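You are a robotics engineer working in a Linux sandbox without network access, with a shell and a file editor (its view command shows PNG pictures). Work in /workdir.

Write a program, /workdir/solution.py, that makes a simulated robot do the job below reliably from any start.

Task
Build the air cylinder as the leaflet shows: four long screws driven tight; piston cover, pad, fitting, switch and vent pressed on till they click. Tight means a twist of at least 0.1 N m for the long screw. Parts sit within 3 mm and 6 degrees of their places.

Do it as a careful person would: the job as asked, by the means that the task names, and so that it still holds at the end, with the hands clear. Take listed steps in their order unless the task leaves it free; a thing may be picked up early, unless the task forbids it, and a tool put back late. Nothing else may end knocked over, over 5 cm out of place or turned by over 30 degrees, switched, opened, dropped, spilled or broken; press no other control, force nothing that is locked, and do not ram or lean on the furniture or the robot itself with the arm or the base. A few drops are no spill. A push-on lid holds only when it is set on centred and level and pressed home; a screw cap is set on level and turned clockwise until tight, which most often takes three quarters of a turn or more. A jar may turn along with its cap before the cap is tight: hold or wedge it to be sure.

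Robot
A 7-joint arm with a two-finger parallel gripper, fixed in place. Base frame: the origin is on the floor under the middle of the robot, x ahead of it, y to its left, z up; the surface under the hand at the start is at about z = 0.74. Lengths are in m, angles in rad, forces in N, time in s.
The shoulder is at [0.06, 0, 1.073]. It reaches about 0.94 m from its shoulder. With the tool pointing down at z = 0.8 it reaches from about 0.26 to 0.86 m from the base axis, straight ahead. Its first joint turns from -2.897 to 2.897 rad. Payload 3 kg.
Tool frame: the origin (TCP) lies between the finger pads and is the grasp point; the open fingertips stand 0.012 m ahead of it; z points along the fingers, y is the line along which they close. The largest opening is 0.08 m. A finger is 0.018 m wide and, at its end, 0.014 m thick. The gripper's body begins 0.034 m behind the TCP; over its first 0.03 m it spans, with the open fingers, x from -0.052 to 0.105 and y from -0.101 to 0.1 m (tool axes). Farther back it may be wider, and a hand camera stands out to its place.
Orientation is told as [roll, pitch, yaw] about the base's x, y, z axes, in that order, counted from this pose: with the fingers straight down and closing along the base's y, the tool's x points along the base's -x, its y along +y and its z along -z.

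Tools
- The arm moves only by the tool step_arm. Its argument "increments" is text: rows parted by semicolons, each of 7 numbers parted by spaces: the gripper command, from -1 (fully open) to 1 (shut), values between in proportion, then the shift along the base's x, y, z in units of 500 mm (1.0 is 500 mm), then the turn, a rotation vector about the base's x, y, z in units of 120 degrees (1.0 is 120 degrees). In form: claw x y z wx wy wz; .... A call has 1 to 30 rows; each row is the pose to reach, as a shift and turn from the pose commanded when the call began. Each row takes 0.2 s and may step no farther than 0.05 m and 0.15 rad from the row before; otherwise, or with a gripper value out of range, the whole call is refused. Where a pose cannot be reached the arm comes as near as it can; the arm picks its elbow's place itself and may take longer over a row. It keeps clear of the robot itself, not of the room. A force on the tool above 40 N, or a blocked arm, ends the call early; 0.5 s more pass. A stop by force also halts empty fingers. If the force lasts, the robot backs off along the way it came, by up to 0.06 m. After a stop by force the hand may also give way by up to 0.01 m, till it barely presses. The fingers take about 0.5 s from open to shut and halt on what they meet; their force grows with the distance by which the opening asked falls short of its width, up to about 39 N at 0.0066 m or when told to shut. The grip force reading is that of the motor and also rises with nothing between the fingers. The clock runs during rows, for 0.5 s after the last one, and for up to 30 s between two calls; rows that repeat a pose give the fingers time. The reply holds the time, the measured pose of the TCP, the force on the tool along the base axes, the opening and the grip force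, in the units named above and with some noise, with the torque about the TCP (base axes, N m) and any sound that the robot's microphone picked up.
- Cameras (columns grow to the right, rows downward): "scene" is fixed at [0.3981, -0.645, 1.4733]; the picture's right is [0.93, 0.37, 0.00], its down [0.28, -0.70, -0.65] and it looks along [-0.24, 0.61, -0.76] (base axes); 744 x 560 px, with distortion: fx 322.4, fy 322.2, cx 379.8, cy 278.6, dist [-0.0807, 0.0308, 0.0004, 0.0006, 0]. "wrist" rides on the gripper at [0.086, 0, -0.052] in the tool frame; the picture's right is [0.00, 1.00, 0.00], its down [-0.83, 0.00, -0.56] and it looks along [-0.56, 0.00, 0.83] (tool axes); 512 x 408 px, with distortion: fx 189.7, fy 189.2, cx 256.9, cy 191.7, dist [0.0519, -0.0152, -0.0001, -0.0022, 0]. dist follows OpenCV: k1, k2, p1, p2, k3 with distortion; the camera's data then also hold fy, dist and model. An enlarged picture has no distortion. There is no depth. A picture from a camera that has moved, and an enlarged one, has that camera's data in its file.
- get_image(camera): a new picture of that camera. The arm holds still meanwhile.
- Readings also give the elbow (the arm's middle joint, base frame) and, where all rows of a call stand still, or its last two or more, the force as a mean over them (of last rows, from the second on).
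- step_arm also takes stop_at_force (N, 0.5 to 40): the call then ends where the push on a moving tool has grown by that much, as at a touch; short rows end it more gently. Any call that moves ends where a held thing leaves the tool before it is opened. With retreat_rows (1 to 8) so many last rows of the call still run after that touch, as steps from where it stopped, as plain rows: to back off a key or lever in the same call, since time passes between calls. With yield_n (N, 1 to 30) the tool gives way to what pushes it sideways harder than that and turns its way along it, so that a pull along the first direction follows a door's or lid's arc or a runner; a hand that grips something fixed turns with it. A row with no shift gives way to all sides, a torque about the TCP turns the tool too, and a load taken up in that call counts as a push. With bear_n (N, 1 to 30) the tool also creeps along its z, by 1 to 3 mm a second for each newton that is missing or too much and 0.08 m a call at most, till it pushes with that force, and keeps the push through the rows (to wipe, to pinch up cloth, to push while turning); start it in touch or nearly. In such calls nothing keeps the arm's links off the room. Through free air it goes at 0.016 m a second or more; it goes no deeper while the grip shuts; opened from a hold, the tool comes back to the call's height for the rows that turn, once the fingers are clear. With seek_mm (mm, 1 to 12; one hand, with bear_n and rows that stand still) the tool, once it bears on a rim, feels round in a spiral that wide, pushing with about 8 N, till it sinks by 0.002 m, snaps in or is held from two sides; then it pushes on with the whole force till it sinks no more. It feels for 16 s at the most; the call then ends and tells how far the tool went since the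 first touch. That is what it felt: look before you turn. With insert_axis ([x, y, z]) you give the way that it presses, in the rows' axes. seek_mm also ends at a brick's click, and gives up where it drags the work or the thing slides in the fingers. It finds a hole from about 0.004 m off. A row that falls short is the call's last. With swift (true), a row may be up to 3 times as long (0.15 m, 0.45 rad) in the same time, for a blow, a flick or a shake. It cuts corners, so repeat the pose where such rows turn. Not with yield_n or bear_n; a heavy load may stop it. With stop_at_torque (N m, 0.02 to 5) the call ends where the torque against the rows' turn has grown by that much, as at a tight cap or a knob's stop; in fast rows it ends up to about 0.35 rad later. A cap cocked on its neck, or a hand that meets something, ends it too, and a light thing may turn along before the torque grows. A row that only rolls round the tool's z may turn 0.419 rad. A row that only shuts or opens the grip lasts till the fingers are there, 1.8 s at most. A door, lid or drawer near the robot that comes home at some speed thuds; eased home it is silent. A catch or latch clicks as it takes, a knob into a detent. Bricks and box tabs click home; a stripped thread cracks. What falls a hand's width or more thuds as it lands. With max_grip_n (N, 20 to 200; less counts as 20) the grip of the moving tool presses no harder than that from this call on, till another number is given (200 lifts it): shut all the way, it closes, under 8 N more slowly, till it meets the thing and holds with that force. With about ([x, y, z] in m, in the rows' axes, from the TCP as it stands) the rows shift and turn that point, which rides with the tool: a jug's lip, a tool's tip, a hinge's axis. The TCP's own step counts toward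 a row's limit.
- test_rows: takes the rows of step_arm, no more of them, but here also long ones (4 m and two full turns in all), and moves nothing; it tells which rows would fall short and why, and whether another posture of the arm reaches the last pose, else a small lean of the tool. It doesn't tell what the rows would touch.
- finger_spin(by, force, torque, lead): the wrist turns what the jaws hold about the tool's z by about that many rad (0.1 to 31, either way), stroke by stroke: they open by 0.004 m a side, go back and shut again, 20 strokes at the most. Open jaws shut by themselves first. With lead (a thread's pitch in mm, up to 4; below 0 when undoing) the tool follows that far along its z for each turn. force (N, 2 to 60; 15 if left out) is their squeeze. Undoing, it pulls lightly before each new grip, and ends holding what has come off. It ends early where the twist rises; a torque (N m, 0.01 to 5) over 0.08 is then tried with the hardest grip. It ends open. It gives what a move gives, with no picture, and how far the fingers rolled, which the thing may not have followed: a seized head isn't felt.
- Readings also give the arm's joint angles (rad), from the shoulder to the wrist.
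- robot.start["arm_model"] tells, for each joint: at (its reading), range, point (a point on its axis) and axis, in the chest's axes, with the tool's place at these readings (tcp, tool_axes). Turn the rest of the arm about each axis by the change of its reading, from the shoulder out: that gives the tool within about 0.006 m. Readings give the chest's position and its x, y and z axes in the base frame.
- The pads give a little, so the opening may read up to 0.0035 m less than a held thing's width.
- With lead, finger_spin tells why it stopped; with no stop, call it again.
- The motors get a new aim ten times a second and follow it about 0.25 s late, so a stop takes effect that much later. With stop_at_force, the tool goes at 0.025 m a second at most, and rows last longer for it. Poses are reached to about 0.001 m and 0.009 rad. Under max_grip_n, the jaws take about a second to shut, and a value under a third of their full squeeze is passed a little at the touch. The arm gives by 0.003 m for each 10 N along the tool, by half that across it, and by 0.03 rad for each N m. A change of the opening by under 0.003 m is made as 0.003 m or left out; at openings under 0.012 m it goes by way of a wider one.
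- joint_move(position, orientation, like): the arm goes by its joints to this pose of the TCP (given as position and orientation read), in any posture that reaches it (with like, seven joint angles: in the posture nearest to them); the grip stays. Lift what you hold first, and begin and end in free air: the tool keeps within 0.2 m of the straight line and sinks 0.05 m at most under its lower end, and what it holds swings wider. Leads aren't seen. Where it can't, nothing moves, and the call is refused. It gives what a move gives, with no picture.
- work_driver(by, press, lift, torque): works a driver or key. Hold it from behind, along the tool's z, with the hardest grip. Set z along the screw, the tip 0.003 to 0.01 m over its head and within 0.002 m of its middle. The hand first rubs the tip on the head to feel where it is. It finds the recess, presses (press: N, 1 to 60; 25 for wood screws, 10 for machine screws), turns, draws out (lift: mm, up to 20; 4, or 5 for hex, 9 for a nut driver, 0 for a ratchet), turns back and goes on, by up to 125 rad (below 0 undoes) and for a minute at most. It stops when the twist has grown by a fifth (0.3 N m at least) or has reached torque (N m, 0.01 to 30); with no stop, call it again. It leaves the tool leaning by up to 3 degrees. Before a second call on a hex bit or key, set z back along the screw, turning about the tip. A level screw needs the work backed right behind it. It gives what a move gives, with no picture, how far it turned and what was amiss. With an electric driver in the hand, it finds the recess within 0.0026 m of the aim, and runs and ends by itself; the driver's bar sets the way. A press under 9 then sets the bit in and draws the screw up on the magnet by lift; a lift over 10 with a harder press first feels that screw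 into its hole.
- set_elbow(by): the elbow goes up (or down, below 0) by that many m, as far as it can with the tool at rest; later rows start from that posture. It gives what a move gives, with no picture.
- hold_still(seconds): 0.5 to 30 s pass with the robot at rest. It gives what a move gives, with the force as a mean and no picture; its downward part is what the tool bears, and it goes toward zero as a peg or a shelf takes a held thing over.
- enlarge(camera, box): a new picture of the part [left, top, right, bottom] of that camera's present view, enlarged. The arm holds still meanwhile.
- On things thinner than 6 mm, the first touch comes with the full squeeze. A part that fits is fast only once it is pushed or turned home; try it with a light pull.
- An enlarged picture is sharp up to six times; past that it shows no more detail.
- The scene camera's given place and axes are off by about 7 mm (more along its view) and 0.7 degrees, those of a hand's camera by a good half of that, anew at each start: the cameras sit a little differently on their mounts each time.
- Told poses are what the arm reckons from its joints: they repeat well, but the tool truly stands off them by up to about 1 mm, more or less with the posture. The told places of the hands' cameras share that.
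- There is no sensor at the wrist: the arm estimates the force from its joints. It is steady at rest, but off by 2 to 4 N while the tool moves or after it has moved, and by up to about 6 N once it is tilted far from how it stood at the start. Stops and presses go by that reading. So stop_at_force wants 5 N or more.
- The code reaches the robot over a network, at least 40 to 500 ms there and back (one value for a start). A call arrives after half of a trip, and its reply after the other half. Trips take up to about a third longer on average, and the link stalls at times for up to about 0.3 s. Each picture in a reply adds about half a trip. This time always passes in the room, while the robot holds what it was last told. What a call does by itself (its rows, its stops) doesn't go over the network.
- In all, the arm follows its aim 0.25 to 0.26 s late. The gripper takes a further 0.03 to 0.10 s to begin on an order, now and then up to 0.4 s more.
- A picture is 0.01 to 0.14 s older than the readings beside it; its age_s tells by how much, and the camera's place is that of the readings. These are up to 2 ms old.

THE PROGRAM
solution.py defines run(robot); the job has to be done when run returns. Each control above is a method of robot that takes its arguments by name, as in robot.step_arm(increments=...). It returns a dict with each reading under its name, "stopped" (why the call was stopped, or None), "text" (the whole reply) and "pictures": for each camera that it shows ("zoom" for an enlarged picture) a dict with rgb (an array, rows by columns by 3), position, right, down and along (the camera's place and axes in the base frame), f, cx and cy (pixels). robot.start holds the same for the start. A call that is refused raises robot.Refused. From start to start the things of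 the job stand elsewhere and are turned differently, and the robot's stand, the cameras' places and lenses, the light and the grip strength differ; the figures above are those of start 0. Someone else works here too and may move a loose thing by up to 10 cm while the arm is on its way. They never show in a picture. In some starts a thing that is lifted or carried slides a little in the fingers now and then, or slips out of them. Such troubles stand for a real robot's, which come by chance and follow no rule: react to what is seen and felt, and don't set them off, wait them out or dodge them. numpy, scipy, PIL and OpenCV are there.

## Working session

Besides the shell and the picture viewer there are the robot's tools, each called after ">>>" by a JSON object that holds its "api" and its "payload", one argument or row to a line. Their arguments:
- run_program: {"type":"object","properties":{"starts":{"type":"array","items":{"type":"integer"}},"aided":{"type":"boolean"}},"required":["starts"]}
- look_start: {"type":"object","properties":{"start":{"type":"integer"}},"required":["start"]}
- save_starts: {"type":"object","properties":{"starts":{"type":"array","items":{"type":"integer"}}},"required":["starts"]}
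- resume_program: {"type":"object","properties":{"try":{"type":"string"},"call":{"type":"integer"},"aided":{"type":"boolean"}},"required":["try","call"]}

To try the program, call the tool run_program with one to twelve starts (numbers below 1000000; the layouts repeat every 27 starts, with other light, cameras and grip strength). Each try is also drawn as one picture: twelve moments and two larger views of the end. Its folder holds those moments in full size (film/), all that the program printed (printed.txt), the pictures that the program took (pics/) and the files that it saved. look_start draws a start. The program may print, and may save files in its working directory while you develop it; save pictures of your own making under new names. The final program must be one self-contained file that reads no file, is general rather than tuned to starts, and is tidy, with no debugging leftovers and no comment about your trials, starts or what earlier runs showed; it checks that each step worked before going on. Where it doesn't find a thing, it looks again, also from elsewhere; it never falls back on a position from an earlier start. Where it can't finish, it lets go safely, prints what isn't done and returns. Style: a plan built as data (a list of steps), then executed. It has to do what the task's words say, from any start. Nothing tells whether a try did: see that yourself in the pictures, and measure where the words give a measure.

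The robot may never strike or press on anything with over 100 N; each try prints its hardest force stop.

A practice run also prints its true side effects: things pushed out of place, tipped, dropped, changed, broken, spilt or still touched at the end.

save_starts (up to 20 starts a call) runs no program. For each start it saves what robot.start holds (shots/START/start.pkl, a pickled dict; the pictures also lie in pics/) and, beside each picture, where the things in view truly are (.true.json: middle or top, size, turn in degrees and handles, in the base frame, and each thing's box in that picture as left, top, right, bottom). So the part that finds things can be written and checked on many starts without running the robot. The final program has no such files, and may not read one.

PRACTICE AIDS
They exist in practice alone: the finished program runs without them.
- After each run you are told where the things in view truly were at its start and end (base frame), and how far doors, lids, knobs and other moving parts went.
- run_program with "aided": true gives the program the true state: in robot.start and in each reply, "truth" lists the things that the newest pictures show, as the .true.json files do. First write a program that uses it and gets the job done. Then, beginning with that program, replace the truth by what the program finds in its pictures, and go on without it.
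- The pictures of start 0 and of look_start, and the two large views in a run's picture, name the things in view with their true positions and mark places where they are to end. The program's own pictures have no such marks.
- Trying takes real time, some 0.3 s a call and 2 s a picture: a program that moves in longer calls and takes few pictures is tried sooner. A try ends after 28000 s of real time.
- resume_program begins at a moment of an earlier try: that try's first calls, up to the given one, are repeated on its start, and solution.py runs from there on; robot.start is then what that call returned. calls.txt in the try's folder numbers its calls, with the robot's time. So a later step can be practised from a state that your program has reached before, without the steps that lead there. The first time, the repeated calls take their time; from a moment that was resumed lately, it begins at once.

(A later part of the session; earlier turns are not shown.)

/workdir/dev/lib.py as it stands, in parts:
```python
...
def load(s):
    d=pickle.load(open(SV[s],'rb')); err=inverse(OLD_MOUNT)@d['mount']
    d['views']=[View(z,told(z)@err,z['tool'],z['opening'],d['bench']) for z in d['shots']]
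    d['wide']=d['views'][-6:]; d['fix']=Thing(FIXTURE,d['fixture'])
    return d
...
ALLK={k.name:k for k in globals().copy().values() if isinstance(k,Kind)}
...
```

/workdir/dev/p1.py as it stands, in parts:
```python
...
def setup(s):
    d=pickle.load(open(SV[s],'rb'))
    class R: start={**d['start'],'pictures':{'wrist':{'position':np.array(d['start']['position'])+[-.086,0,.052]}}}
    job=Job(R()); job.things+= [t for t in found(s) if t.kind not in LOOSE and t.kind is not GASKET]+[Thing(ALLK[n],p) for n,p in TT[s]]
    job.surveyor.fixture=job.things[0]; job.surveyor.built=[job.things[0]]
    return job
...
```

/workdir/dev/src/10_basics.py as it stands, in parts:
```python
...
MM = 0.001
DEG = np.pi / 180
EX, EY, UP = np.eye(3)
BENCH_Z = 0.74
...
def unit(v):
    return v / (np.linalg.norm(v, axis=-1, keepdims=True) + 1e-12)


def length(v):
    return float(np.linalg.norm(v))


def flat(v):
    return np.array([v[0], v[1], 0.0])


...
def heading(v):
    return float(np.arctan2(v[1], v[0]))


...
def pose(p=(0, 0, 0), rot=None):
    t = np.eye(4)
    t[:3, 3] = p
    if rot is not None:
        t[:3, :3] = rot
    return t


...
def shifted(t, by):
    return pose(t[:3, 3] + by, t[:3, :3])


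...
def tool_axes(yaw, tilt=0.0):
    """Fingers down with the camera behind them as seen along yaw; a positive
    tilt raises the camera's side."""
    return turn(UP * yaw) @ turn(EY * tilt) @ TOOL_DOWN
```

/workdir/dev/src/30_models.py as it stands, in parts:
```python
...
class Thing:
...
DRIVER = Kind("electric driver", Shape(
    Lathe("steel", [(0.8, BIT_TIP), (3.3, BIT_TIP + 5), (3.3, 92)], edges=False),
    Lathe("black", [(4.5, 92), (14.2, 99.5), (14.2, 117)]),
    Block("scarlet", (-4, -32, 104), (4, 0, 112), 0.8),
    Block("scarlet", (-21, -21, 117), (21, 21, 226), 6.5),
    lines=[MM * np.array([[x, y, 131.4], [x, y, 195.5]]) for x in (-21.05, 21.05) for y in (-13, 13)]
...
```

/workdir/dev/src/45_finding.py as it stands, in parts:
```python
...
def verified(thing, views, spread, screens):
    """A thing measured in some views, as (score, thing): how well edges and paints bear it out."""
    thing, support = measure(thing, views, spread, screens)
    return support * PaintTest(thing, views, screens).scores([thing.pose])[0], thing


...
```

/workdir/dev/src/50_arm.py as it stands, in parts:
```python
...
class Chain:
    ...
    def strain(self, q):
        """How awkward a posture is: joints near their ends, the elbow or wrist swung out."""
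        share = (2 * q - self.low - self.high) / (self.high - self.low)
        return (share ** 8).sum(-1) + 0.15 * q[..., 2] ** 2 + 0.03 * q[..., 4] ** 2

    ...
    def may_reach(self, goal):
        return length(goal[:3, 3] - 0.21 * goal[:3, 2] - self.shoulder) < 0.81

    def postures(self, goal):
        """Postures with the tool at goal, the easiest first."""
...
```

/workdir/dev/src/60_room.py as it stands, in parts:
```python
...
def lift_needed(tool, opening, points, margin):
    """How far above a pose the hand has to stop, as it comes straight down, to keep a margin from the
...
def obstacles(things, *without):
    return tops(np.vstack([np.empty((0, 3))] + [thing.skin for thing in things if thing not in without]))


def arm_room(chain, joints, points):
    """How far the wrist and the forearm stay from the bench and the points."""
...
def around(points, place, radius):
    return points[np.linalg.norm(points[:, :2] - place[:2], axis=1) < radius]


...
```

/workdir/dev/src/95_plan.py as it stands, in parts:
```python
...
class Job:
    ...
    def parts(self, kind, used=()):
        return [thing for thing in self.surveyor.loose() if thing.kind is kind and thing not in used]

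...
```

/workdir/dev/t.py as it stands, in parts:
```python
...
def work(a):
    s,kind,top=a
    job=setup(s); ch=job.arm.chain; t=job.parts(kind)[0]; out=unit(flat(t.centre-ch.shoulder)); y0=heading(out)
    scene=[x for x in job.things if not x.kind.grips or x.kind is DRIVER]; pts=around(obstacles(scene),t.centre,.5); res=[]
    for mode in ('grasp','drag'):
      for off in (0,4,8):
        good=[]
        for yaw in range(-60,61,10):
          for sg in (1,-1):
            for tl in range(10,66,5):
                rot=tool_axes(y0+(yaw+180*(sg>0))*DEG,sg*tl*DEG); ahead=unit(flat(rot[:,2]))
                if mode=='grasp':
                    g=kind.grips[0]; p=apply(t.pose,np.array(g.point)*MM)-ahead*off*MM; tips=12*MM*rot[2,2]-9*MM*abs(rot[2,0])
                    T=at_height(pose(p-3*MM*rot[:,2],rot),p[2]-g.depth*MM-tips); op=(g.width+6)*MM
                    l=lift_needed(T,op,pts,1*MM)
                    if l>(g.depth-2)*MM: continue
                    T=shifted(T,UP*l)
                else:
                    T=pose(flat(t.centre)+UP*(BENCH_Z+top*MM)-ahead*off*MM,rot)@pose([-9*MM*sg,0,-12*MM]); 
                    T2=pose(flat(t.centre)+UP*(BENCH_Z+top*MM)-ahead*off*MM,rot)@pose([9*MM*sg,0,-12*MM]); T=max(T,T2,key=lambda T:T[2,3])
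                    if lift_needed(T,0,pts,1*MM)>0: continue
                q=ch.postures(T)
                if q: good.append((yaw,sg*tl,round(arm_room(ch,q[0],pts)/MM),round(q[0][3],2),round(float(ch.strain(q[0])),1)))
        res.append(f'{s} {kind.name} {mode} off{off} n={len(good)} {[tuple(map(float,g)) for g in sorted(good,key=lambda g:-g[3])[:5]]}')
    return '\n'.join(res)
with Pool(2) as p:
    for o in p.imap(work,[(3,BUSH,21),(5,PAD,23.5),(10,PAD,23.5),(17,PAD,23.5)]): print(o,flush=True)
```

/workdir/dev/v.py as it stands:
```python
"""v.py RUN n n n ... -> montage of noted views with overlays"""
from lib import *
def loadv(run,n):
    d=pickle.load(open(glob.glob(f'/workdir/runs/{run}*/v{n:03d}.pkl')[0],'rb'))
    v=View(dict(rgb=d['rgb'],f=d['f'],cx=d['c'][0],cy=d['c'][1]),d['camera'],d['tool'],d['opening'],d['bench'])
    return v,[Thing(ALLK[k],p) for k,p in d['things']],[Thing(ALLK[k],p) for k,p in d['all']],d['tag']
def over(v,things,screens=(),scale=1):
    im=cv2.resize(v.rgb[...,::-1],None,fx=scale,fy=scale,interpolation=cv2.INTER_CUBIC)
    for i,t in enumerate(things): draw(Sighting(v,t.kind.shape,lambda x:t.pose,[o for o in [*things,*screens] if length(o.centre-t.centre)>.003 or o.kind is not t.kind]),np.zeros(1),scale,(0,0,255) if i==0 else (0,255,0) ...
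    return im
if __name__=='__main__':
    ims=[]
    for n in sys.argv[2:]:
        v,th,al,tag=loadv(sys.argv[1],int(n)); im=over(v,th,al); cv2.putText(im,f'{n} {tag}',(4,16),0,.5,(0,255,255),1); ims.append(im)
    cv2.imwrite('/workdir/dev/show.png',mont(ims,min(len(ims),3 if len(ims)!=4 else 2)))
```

```bash
cd /workdir; export OMP_NUM_THREADS=1 OPENBLAS_NUM_THREADS=1; sed -i "s/    s,kind,top=a/    s,kind,top=a; kind=ALLK[kind]/; s/(3,BUSH,21),(5,PAD,23.5),(10,PAD,23.5),(17,PAD,23.5)/(3,'bush',21),(5,'pad',23.5),(10,'pad',23.5),(17,'pad',23.5)/" dev/t.py; time python3 dev/t.py
```

```text
3 bush grasp off0 n=0 []
3 bush grasp off4 n=0 []
3 bush grasp off8 n=0 []
3 bush drag off0 n=0 []
3 bush drag off4 n=0 []
3 bush drag off8 n=0 []
5 pad grasp off0 n=0 []
5 pad grasp off4 n=0 []
5 pad grasp off8 n=0 []
5 pad drag off0 n=2 [(40.0, 55.0, 51.0, 0.61, 1.1), (40.0, 50.0, 53.0, 0.52, 1.8)]
5 pad drag off4 n=2 [(30.0, 55.0, 45.0, 0.78, 0.6), (40.0, 50.0, 57.0, 0.62, 1.2)]
5 pad drag off8 n=4 [(30.0, 50.0, 49.0, 0.8, 0.6), (30.0, 45.0, 47.0, 0.76, 0.9), (40.0, 50.0, 60.0, 0.67, 0.9), (40.0, 45.0, 73.0, 0.59, 1.4)]
10 pad grasp off0 n=0 []
10 pad grasp off4 n=0 []
10 pad grasp off8 n=0 []
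10 pad drag off0 n=3 [(20.0, 35.0, 56.0, 0.75, 1.3), (-40.0, 40.0, 13.0, 0.57, 1.1), (20.0, 30.0, 109.0, 0.53, 2.1)]
10 pad drag off4 n=2 [(20.0, 35.0, 56.0, 0.81, 1.1), (20.0, 30.0, 114.0, 0.66, 1.4)]
10 pad drag off8 n=2 [(20.0, 30.0, 114.0, 0.74, 1.2), (-40.0, 35.0, 28.0, 0.55, 1.1)]
17 pad grasp off0 n=0 []
17 pad grasp off4 n=0 []
17 pad grasp off8 n=0 []
17 pad drag off0 n=29 [(30.0, 20.0, 141.0, 1.16, 0.8), (-50.0, 20.0, 100.0, 1.11, 0.1), (-50.0, -20.0, 92.0, 1.11, 0.1), (20.0, 15.0, 153.0, 1.11, 0.5), (50.0, -20.0, 133.0, 1.11, 0.0)]
17 pad drag off4 n=26 [(30.0, 20.0, 141.0, 1.19, 0.8), (50.0, -20.0, 136.0, 1.13, 0.0), (40.0, -15.0, 123.0, 1.11, 0.0), (30.0, 15.0, 153.0, 1.1, 0.8), (50.0, 20.0, 120.0, 1.08, 0.6)]
17 pad drag off8 n=24 [(50.0, -20.0, 139.0, 1.15, 0.0), (30.0, 15.0, 153.0, 1.13, 0.8), (40.0, -15.0, 126.0, 1.13, 0.0), (50.0, 20.0, 123.0, 1.1, 0.5), (-50.0, 15.0, 93.0, 1.08, 0.1)]
real	0m5.016s
user	0m7.786s
sys	0m0.684s
```

```bash
cd /workdir; export OMP_NUM_THREADS=1 OPENBLAS_NUM_THREADS=1; cat > dev/t.py <<'E'
from p1 import *
def work(a):
    s,kind,top=a; kind=ALLK[kind]
    job=setup(s); ch=job.arm.chain; t=job.parts(kind)[0]; out=unit(flat(t.centre-ch.shoulder)); y0=heading(out)
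    res=[]
    for screws in (0,1):
      scene=[x for x in job.things if not x.kind.grips or x.kind is DRIVER or (screws and x is not t)]; pts=around(obstacles(scene),t.centre,.5)
      for op,y in ((80,47),(80,-47),(40,27),(40,-27)):
        good=[]
        for yaw in range(-90,91,15):
          for sg in (1,-1):
            for tl in range(5,56,5):
                rot=tool_axes(y0+(yaw+180*(sg>0))*DEG,sg*tl*DEG)
                T=pose(flat(t.centre)+UP*(BENCH_Z+top*MM),rot)@pose([9*MM*sg,-y*MM,-12*MM])
                if not ch.may_reach(T) or lift_needed(T,op*MM,pts,3*MM)>0: continue
                q=ch.postures(T)
                if q: good.append((yaw,sg*tl,round(arm_room(ch,q[0],pts)/MM),round(q[0][3],2),round(float(ch.strain(q[0])),1)))
        res.append(f'{s} {kind.name} all{screws} {op,y} n={len(good)} {[tuple(map(float,g)) for g in sorted(good,key=lambda g:-g[3])[:4]]}')
    return '\n'.join(res)
with Pool(2) as p:
    for o in p.imap(work,[(3,'bush',21),(5,'pad',23.5),(10,'pad',23.5)]): print(o,flush=True)
E
time python3 dev/t.py; python3 - <<'E'
import json,glob,pickle,numpy as np
for s in range(27):
    T=json.load(open(f'/workdir/shots/{s}/pics/000_scene.true.json')) if glob.glob(f'/workdir/shots/{s}/pics/000_scene.true.json') else None
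    if s==0: print(str(T)[:600], glob.glob('/workdir/shots/0/*'),glob.glob('/workdir/shots/0/*/*'))
E
```

```text
3 bush all0 (80, 47) n=3 [(-30.0, -35.0, 44.0, 0.87, 0.2), (-30.0, -30.0, 51.0, 0.74, 0.4), (-15.0, -30.0, 56.0, 0.61, 0.8)]
3 bush all0 (80, -47) n=3 [(-30.0, 35.0, 46.0, 0.86, 0.2), (-30.0, 30.0, 52.0, 0.74, 0.4), (-15.0, 30.0, 56.0, 0.61, 0.9)]
3 bush all0 (40, 27) n=0 []
3 bush all0 (40, -27) n=0 []
3 bush all1 (80, 47) n=0 []
3 bush all1 (80, -47) n=0 []
3 bush all1 (40, 27) n=0 []
3 bush all1 (40, -27) n=0 []
5 pad all0 (80, 47) n=1 [(-45.0, -25.0, 20.0, 0.52, 1.2)]
5 pad all0 (80, -47) n=1 [(-45.0, 25.0, 21.0, 0.53, 1.1)]
5 pad all0 (40, 27) n=0 []
5 pad all0 (40, -27) n=0 []
5 pad all1 (80, 47) n=1 [(-45.0, -25.0, -13.0, 0.52, 1.2)]
5 pad all1 (80, -47) n=1 [(-45.0, 25.0, -14.0, 0.53, 1.1)]
5 pad all1 (40, 27) n=0 []
5 pad all1 (40, -27) n=0 []
10 pad all0 (80, 47) n=2 [(0.0, -35.0, 44.0, 0.82, 0.3), (0.0, -30.0, 112.0, 0.65, 0.6)]
10 pad all0 (80, -47) n=4 [(-15.0, 30.0, 47.0, 0.85, 0.3), (0.0, 35.0, 42.0, 0.81, 0.5), (-15.0, 25.0, 114.0, 0.67, 0.6), (0.0, 30.0, 111.0, 0.65, 0.9)]
10 pad all0 (40, 27) n=0 []
10 pad all0 (40, -27) n=2 [(0.0, 35.0, 38.0, 0.82, 0.5), (0.0, 30.0, 110.0, 0.67, 0.8)]
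10 pad all1 (80, 47) n=0 []
10 pad all1 (80, -47) n=0 []
10 pad all1 (40, 27) n=0 []
10 pad all1 (40, -27) n=0 []
{'time_s': 0.0, 'things': [{'name': 'piston rod', 'centre': [0.409, 0.489, 0.818], 'size': [0.037, 0.037, 0.156], 'yaw': -143.0, 'tilt': 0, 'foot_top_z': [0.74, 0.895], 'box': [483, 163, 500, 202]}, {'name': 'piston seal', 'centre': [0.687, 0.413, 0.744], 'size': [0.039, 0.039, 0.008], 'yaw': -152.0, 'tilt': 0, 'foot_top_z': [0.74, 0.748], 'box': [556, 224, 568, 233]}, {'name': 'magnet ring', 'centre': [0.313, 0.529, 0.744], 'size': [0.037, 0.037, 0.008], 'yaw': 25.0, 'tilt': 0, 'foot_top_z': [0.74, 0.748], 'box': [461, 186, 470, 193]}, {'name': 'piston seal', 'centre': [0.456, 0.416, 0.744],  ['/workdir/shots/0/start.pkl', '/workdir/shots/0/pics'] ['/workdir/shots/0/pics/000_wrist.true.json', '/workdir/shots/0/pics/000_scene.png', '/workdir/shots/0/pics/000_wrist.json', '/workdir/shots/0/pics/000_scene.json', '/workdir/shots/0/pics/000_scene.true.json', '/workdir/shots/0/pics/000_wrist.png']
real	0m2.200s
user	0m3.124s
sys	0m0.136s
```

```bash
cd /workdir; python3 - <<'E'
import json,glob,pickle,numpy as np
for s in range(27):
    T=json.load(open(f'/workdir/shots/{s}/pics/000_scene.true.json'))['things']+json.load(open(f'/workdir/shots/{s}/pics/000_wrist.true.json'))['things']
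    st=pickle.load(open(f'shots/{s}/start.pkl','rb')); ch=np.array(st['chest position']); sh=ch+np.array(st['chest axes']).T@np.array(st['arm_model']['point'][0])
    r={(t['name']):np.hypot(*(np.array(t['centre'])-sh)[:2]) for t in sorted(T,key=lambda t:np.hypot(*(np.array(t['centre'])-sh)[:2]))}
    print(s,np.round(sh,3),[(n,round(float(v),3)) for n,v in r.items() if v>.79])
E
```

```text
0 [0.06  0.    1.073] [('stopper pad', 0.847)]
1 [ 0.06  -0.     1.073] []
2 [ 0.06  -0.     1.073] [('vent filter', 0.806)]
3 [ 0.06  -0.     1.073] [('stopper pad', 0.803), ('piston rod', 0.87), ('rod bush', 0.887)]
4 [ 0.06  -0.     1.073] [('piston seal', 0.861)]
5 [0.06  0.    1.073] [('stopper pad', 0.884)]
6 [0.06  0.    1.073] [('rod bush', 0.8)]
7 [0.06  0.    1.073] [('piston seal', 0.844), ('cylinder barrel', 0.832)]
8 [ 0.06  -0.     1.073] [('return spring', 0.793)]
9 [0.06  0.    1.073] []
10 [0.06  0.    1.073] [('stopper pad', 0.874)]
11 [0.06  0.    1.073] [('piston cover', 0.792), ('piston rod', 0.803)]
12 [ 0.06  -0.     1.073] [('piston seal', 0.816)]
13 [0.06  0.    1.073] [('wiper ring', 0.792), ('stopper pad', 0.835)]
14 [ 0.06  -0.     1.073] []
15 [0.06  0.    1.073] []
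16 [ 0.06  -0.     1.073] [('piston seal', 0.798)]
17 [ 0.06  -0.     1.073] [('return spring', 0.798), ('stopper pad', 0.798)]
18 [0.06  0.    1.073] [('stopper pad', 0.836)]
19 [ 0.06  -0.     1.073] [('air fitting', 0.794), ('stopper pad', 0.819)]
20 [0.06  0.    1.073] []
21 [ 0.06  -0.     1.073] []
22 [0.06  0.    1.073] [('stopper pad', 0.88)]
23 [ 0.06  -0.     1.073] []
24 [0.06  0.    1.073] [('return spring', 0.847)]
25 [ 0.06  -0.     1.073] []
26 [ 0.06  -0.     1.073] []
```

```bash
cd /workdir; grep '  confirm' runs/025_start27/log.txt | awk '{s=$0; sub(/.*confirm /,"",s); sub(/ shift.*/,"",s); print s}' | python3 -c "
import sys,collections
d=collections.defaultdict(list)
for l in sys.stdin:
    n,s=l.strip().split(' score='); d[n].append(float(s))
for n,v in d.items(): print(n,sorted(v))"; grep -B12 'TROUBLE things' runs/025_start27/log.txt | cut -c1-150; grep '  found' runs/025_start27/log.txt | cut -c1-100
```

```text
bumper [0.32, 0.39, 0.4, 0.42, 0.45]
vent [0.29, 0.31, 0.32]
switch [0.36, 0.55, 0.6]
gasket [0.55, 0.63]
seal [0.43, 0.43, 0.46, 0.48, 0.49, 0.5, 0.52, 0.54]
magnet [0.37, 0.41, 0.41, 0.43, 0.45, 0.49]
piston cover [0.39, 0.4, 0.43, 0.46, 0.51]
front cap [0.35, 0.35, 0.36]
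spring [0.3, 0.31, 0.32, 0.32, 0.34, 0.36, 0.36, 0.44]
rod [0.33, 0.33, 0.34, 0.39, 0.4]
fitting [0.21, 0.3]
wiper [0.42, 0.43]
barrel [0.41, 0.44]
bush [0.35]
long screw [0.32, 0.4, 0.42, 0.43, 0.43, 0.44, 0.46, 0.47, 0.47, 0.49, 0.49, 0.51, 0.54, 0.6]
pad [0.37, 0.4]
  61.5 rehearsed front cap cost=[0.02 1.61]
  61.5 rehearsed long screw cost=[0.21 1.18]
  61.5 rehearsed long screw cost=[0.04 1.24]
  61.5 rehearsed long screw cost=[0.16 1.26]
  61.5 rehearsed long screw cost=[0.03 1.20]
  61.5 rehearsed bush cost=[0.61 0.88]
  61.5 rehearsed wiper cost=[0.43 0.80]
  61.5 rehearsed pad cost=[3.64 0.10]
  61.5 aside vent for vent cost=[7.54 1.61] span=46.30 grip=[0.00 0.00 15.00]
  83.0   confirm bumper score=0.40 shift=[-0.76 -0.11 0.01]
  83.0   confirm vent score=0.32 shift=[0.03 -0.32 -0.02]
  85.0   confirm vent score=0.31 shift=[-0.27 0.59 -0.73] #1
  85.0 TROUBLE things about the vent are not where they were 
  28.7   found leaflet score=0.68 at=[815.59 472.34 872.20]
  28.7   found cap holder score=0.62 at=[674.62 116.15 745.74]
  28.7   found screw rack score=0.61 at=[835.68 31.75 769.00]
  28.7   found driver rack score=0.60 at=[875.35 157.05 774.89]
  28.7   found switch rack score=0.57 at=[485.51 521.61 750.82]
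  28.7   found gasket holder score=0.54 at=[376.66 332.31 747.71]
  28.7   found seal score=0.55 at=[454.99 415.35 743.78]
  28.7   found seal score=0.55 at=[686.67 412.80 743.65]
  28.7   found magnet score=0.49 at=[310.77 528.46 743.82]
  28.7   found wiper score=0.48 at=[716.58 43.80 743.72]
  28.7   found bumper score=0.48 at=[618.75 429.49 744.05]
  28.7   found piston cover score=0.47 at=[429.15 674.77 743.71]
  28.7   found bush score=0.44 at=[624.45 154.85 750.36]
  28.7   found vent score=0.41 at=[696.06 307.83 747.60]
  28.7   found pad score=0.41 at=[901.14 -91.74 751.58]
  28.7   found front cap score=0.40 at=[501.36 265.18 753.64]
  28.7   found barrel score=0.37 at=[709.82 -39.14 790.19]
  28.7   found spring score=0.35 at=[331.71 465.80 759.18]
  28.7   found fitting score=0.33 at=[215.85 530.87 747.50]
  61.5   found rod score=0.38 at=[408.18 488.47 818.25]
```

```bash
cd /workdir; export OMP_NUM_THREADS=1 OPENBLAS_NUM_THREADS=1; cat > dev/t.py <<'E'
from v import *
rng=np.random.default_rng(1)
for n in [1,2,6,14,18,22,26,34,38,42,46,50,54]:
    v,th,al,tag=loadv('025',n); t=th[0]; oth=[o for o in al if length(o.centre-t.centre)>.004]; out=[]
    for d in (0,4,8,14,22,35):
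        r=[]
        for k in range(4):
            a=rng.uniform(0,6.28); g=Thing(t.kind,shifted(t.pose,d*MM*np.array([np.cos(a),np.sin(a),0])))
            s,seen=verified(g,[v],[2 * MM, 2 * MM, 0.3 * MM, 0.01, 0.01, 0.03],oth); r.append((s,length(seen.centre-t.centre)/MM))
        bad=[x for x in r if x[1]>2]
        out.append('%d:'%d+('%.2f(%d)'%max(bad) if bad else 'ok%.2f'%min(r)[0]))
    print(t.kind.name,' '.join(out))
E
python3 dev/t.py
```

```text
vent 0:ok0.25 4:ok0.25 8:ok0.16 14:0.10(11) 22:0.06(19) 35:0.06(33)
gasket 0:ok0.50 4:ok0.49 8:0.13(5) 14:0.11(13) 22:0.08(15) 35:0.06(39)
fitting 0:ok0.18 4:ok0.18 8:0.11(3) 14:0.04(19) 22:0.05(19) 35:0.03(38)
switch 0:ok0.51 4:ok0.51 8:0.21(3) 14:0.18(11) 22:0.16(17) 35:0.15(35)
rod 0:ok0.34 4:ok0.34 8:ok0.23 14:0.09(10) 22:0.09(19) 35:0.09(33)
seal 0:ok0.46 4:ok0.46 8:ok0.11 14:0.06(9) 22:0.07(17) 35:0.07(29)
magnet 0:ok0.41 4:ok0.41 8:ok0.40 14:0.06(8) 22:0.04(19) 35:0.03(34)
piston cover 0:ok0.40 4:ok0.40 8:0.11(5) 14:0.05(9) 22:0.04(16) 35:0.02(36)
spring 0:ok0.28 4:ok0.25 8:0.25(2) 14:0.19(9) 22:0.15(17) 35:0.05(35)
bumper 0:ok0.29 4:ok0.29 8:0.09(5) 14:0.08(6) 22:0.04(23) 35:0.02(34)
barrel 0:ok0.46 4:ok0.45 8:ok0.44 14:0.11(6) 22:0.11(19) 35:0.09(39)
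front cap 0:ok0.39 4:ok0.39 8:0.19(5) 14:0.18(11) 22:0.19(19) 35:0.07(33)
long screw 0:ok0.36 4:ok0.35 8:0.39(4) 14:0.20(12) 22:0.16(22) 35:0.43(39)
```

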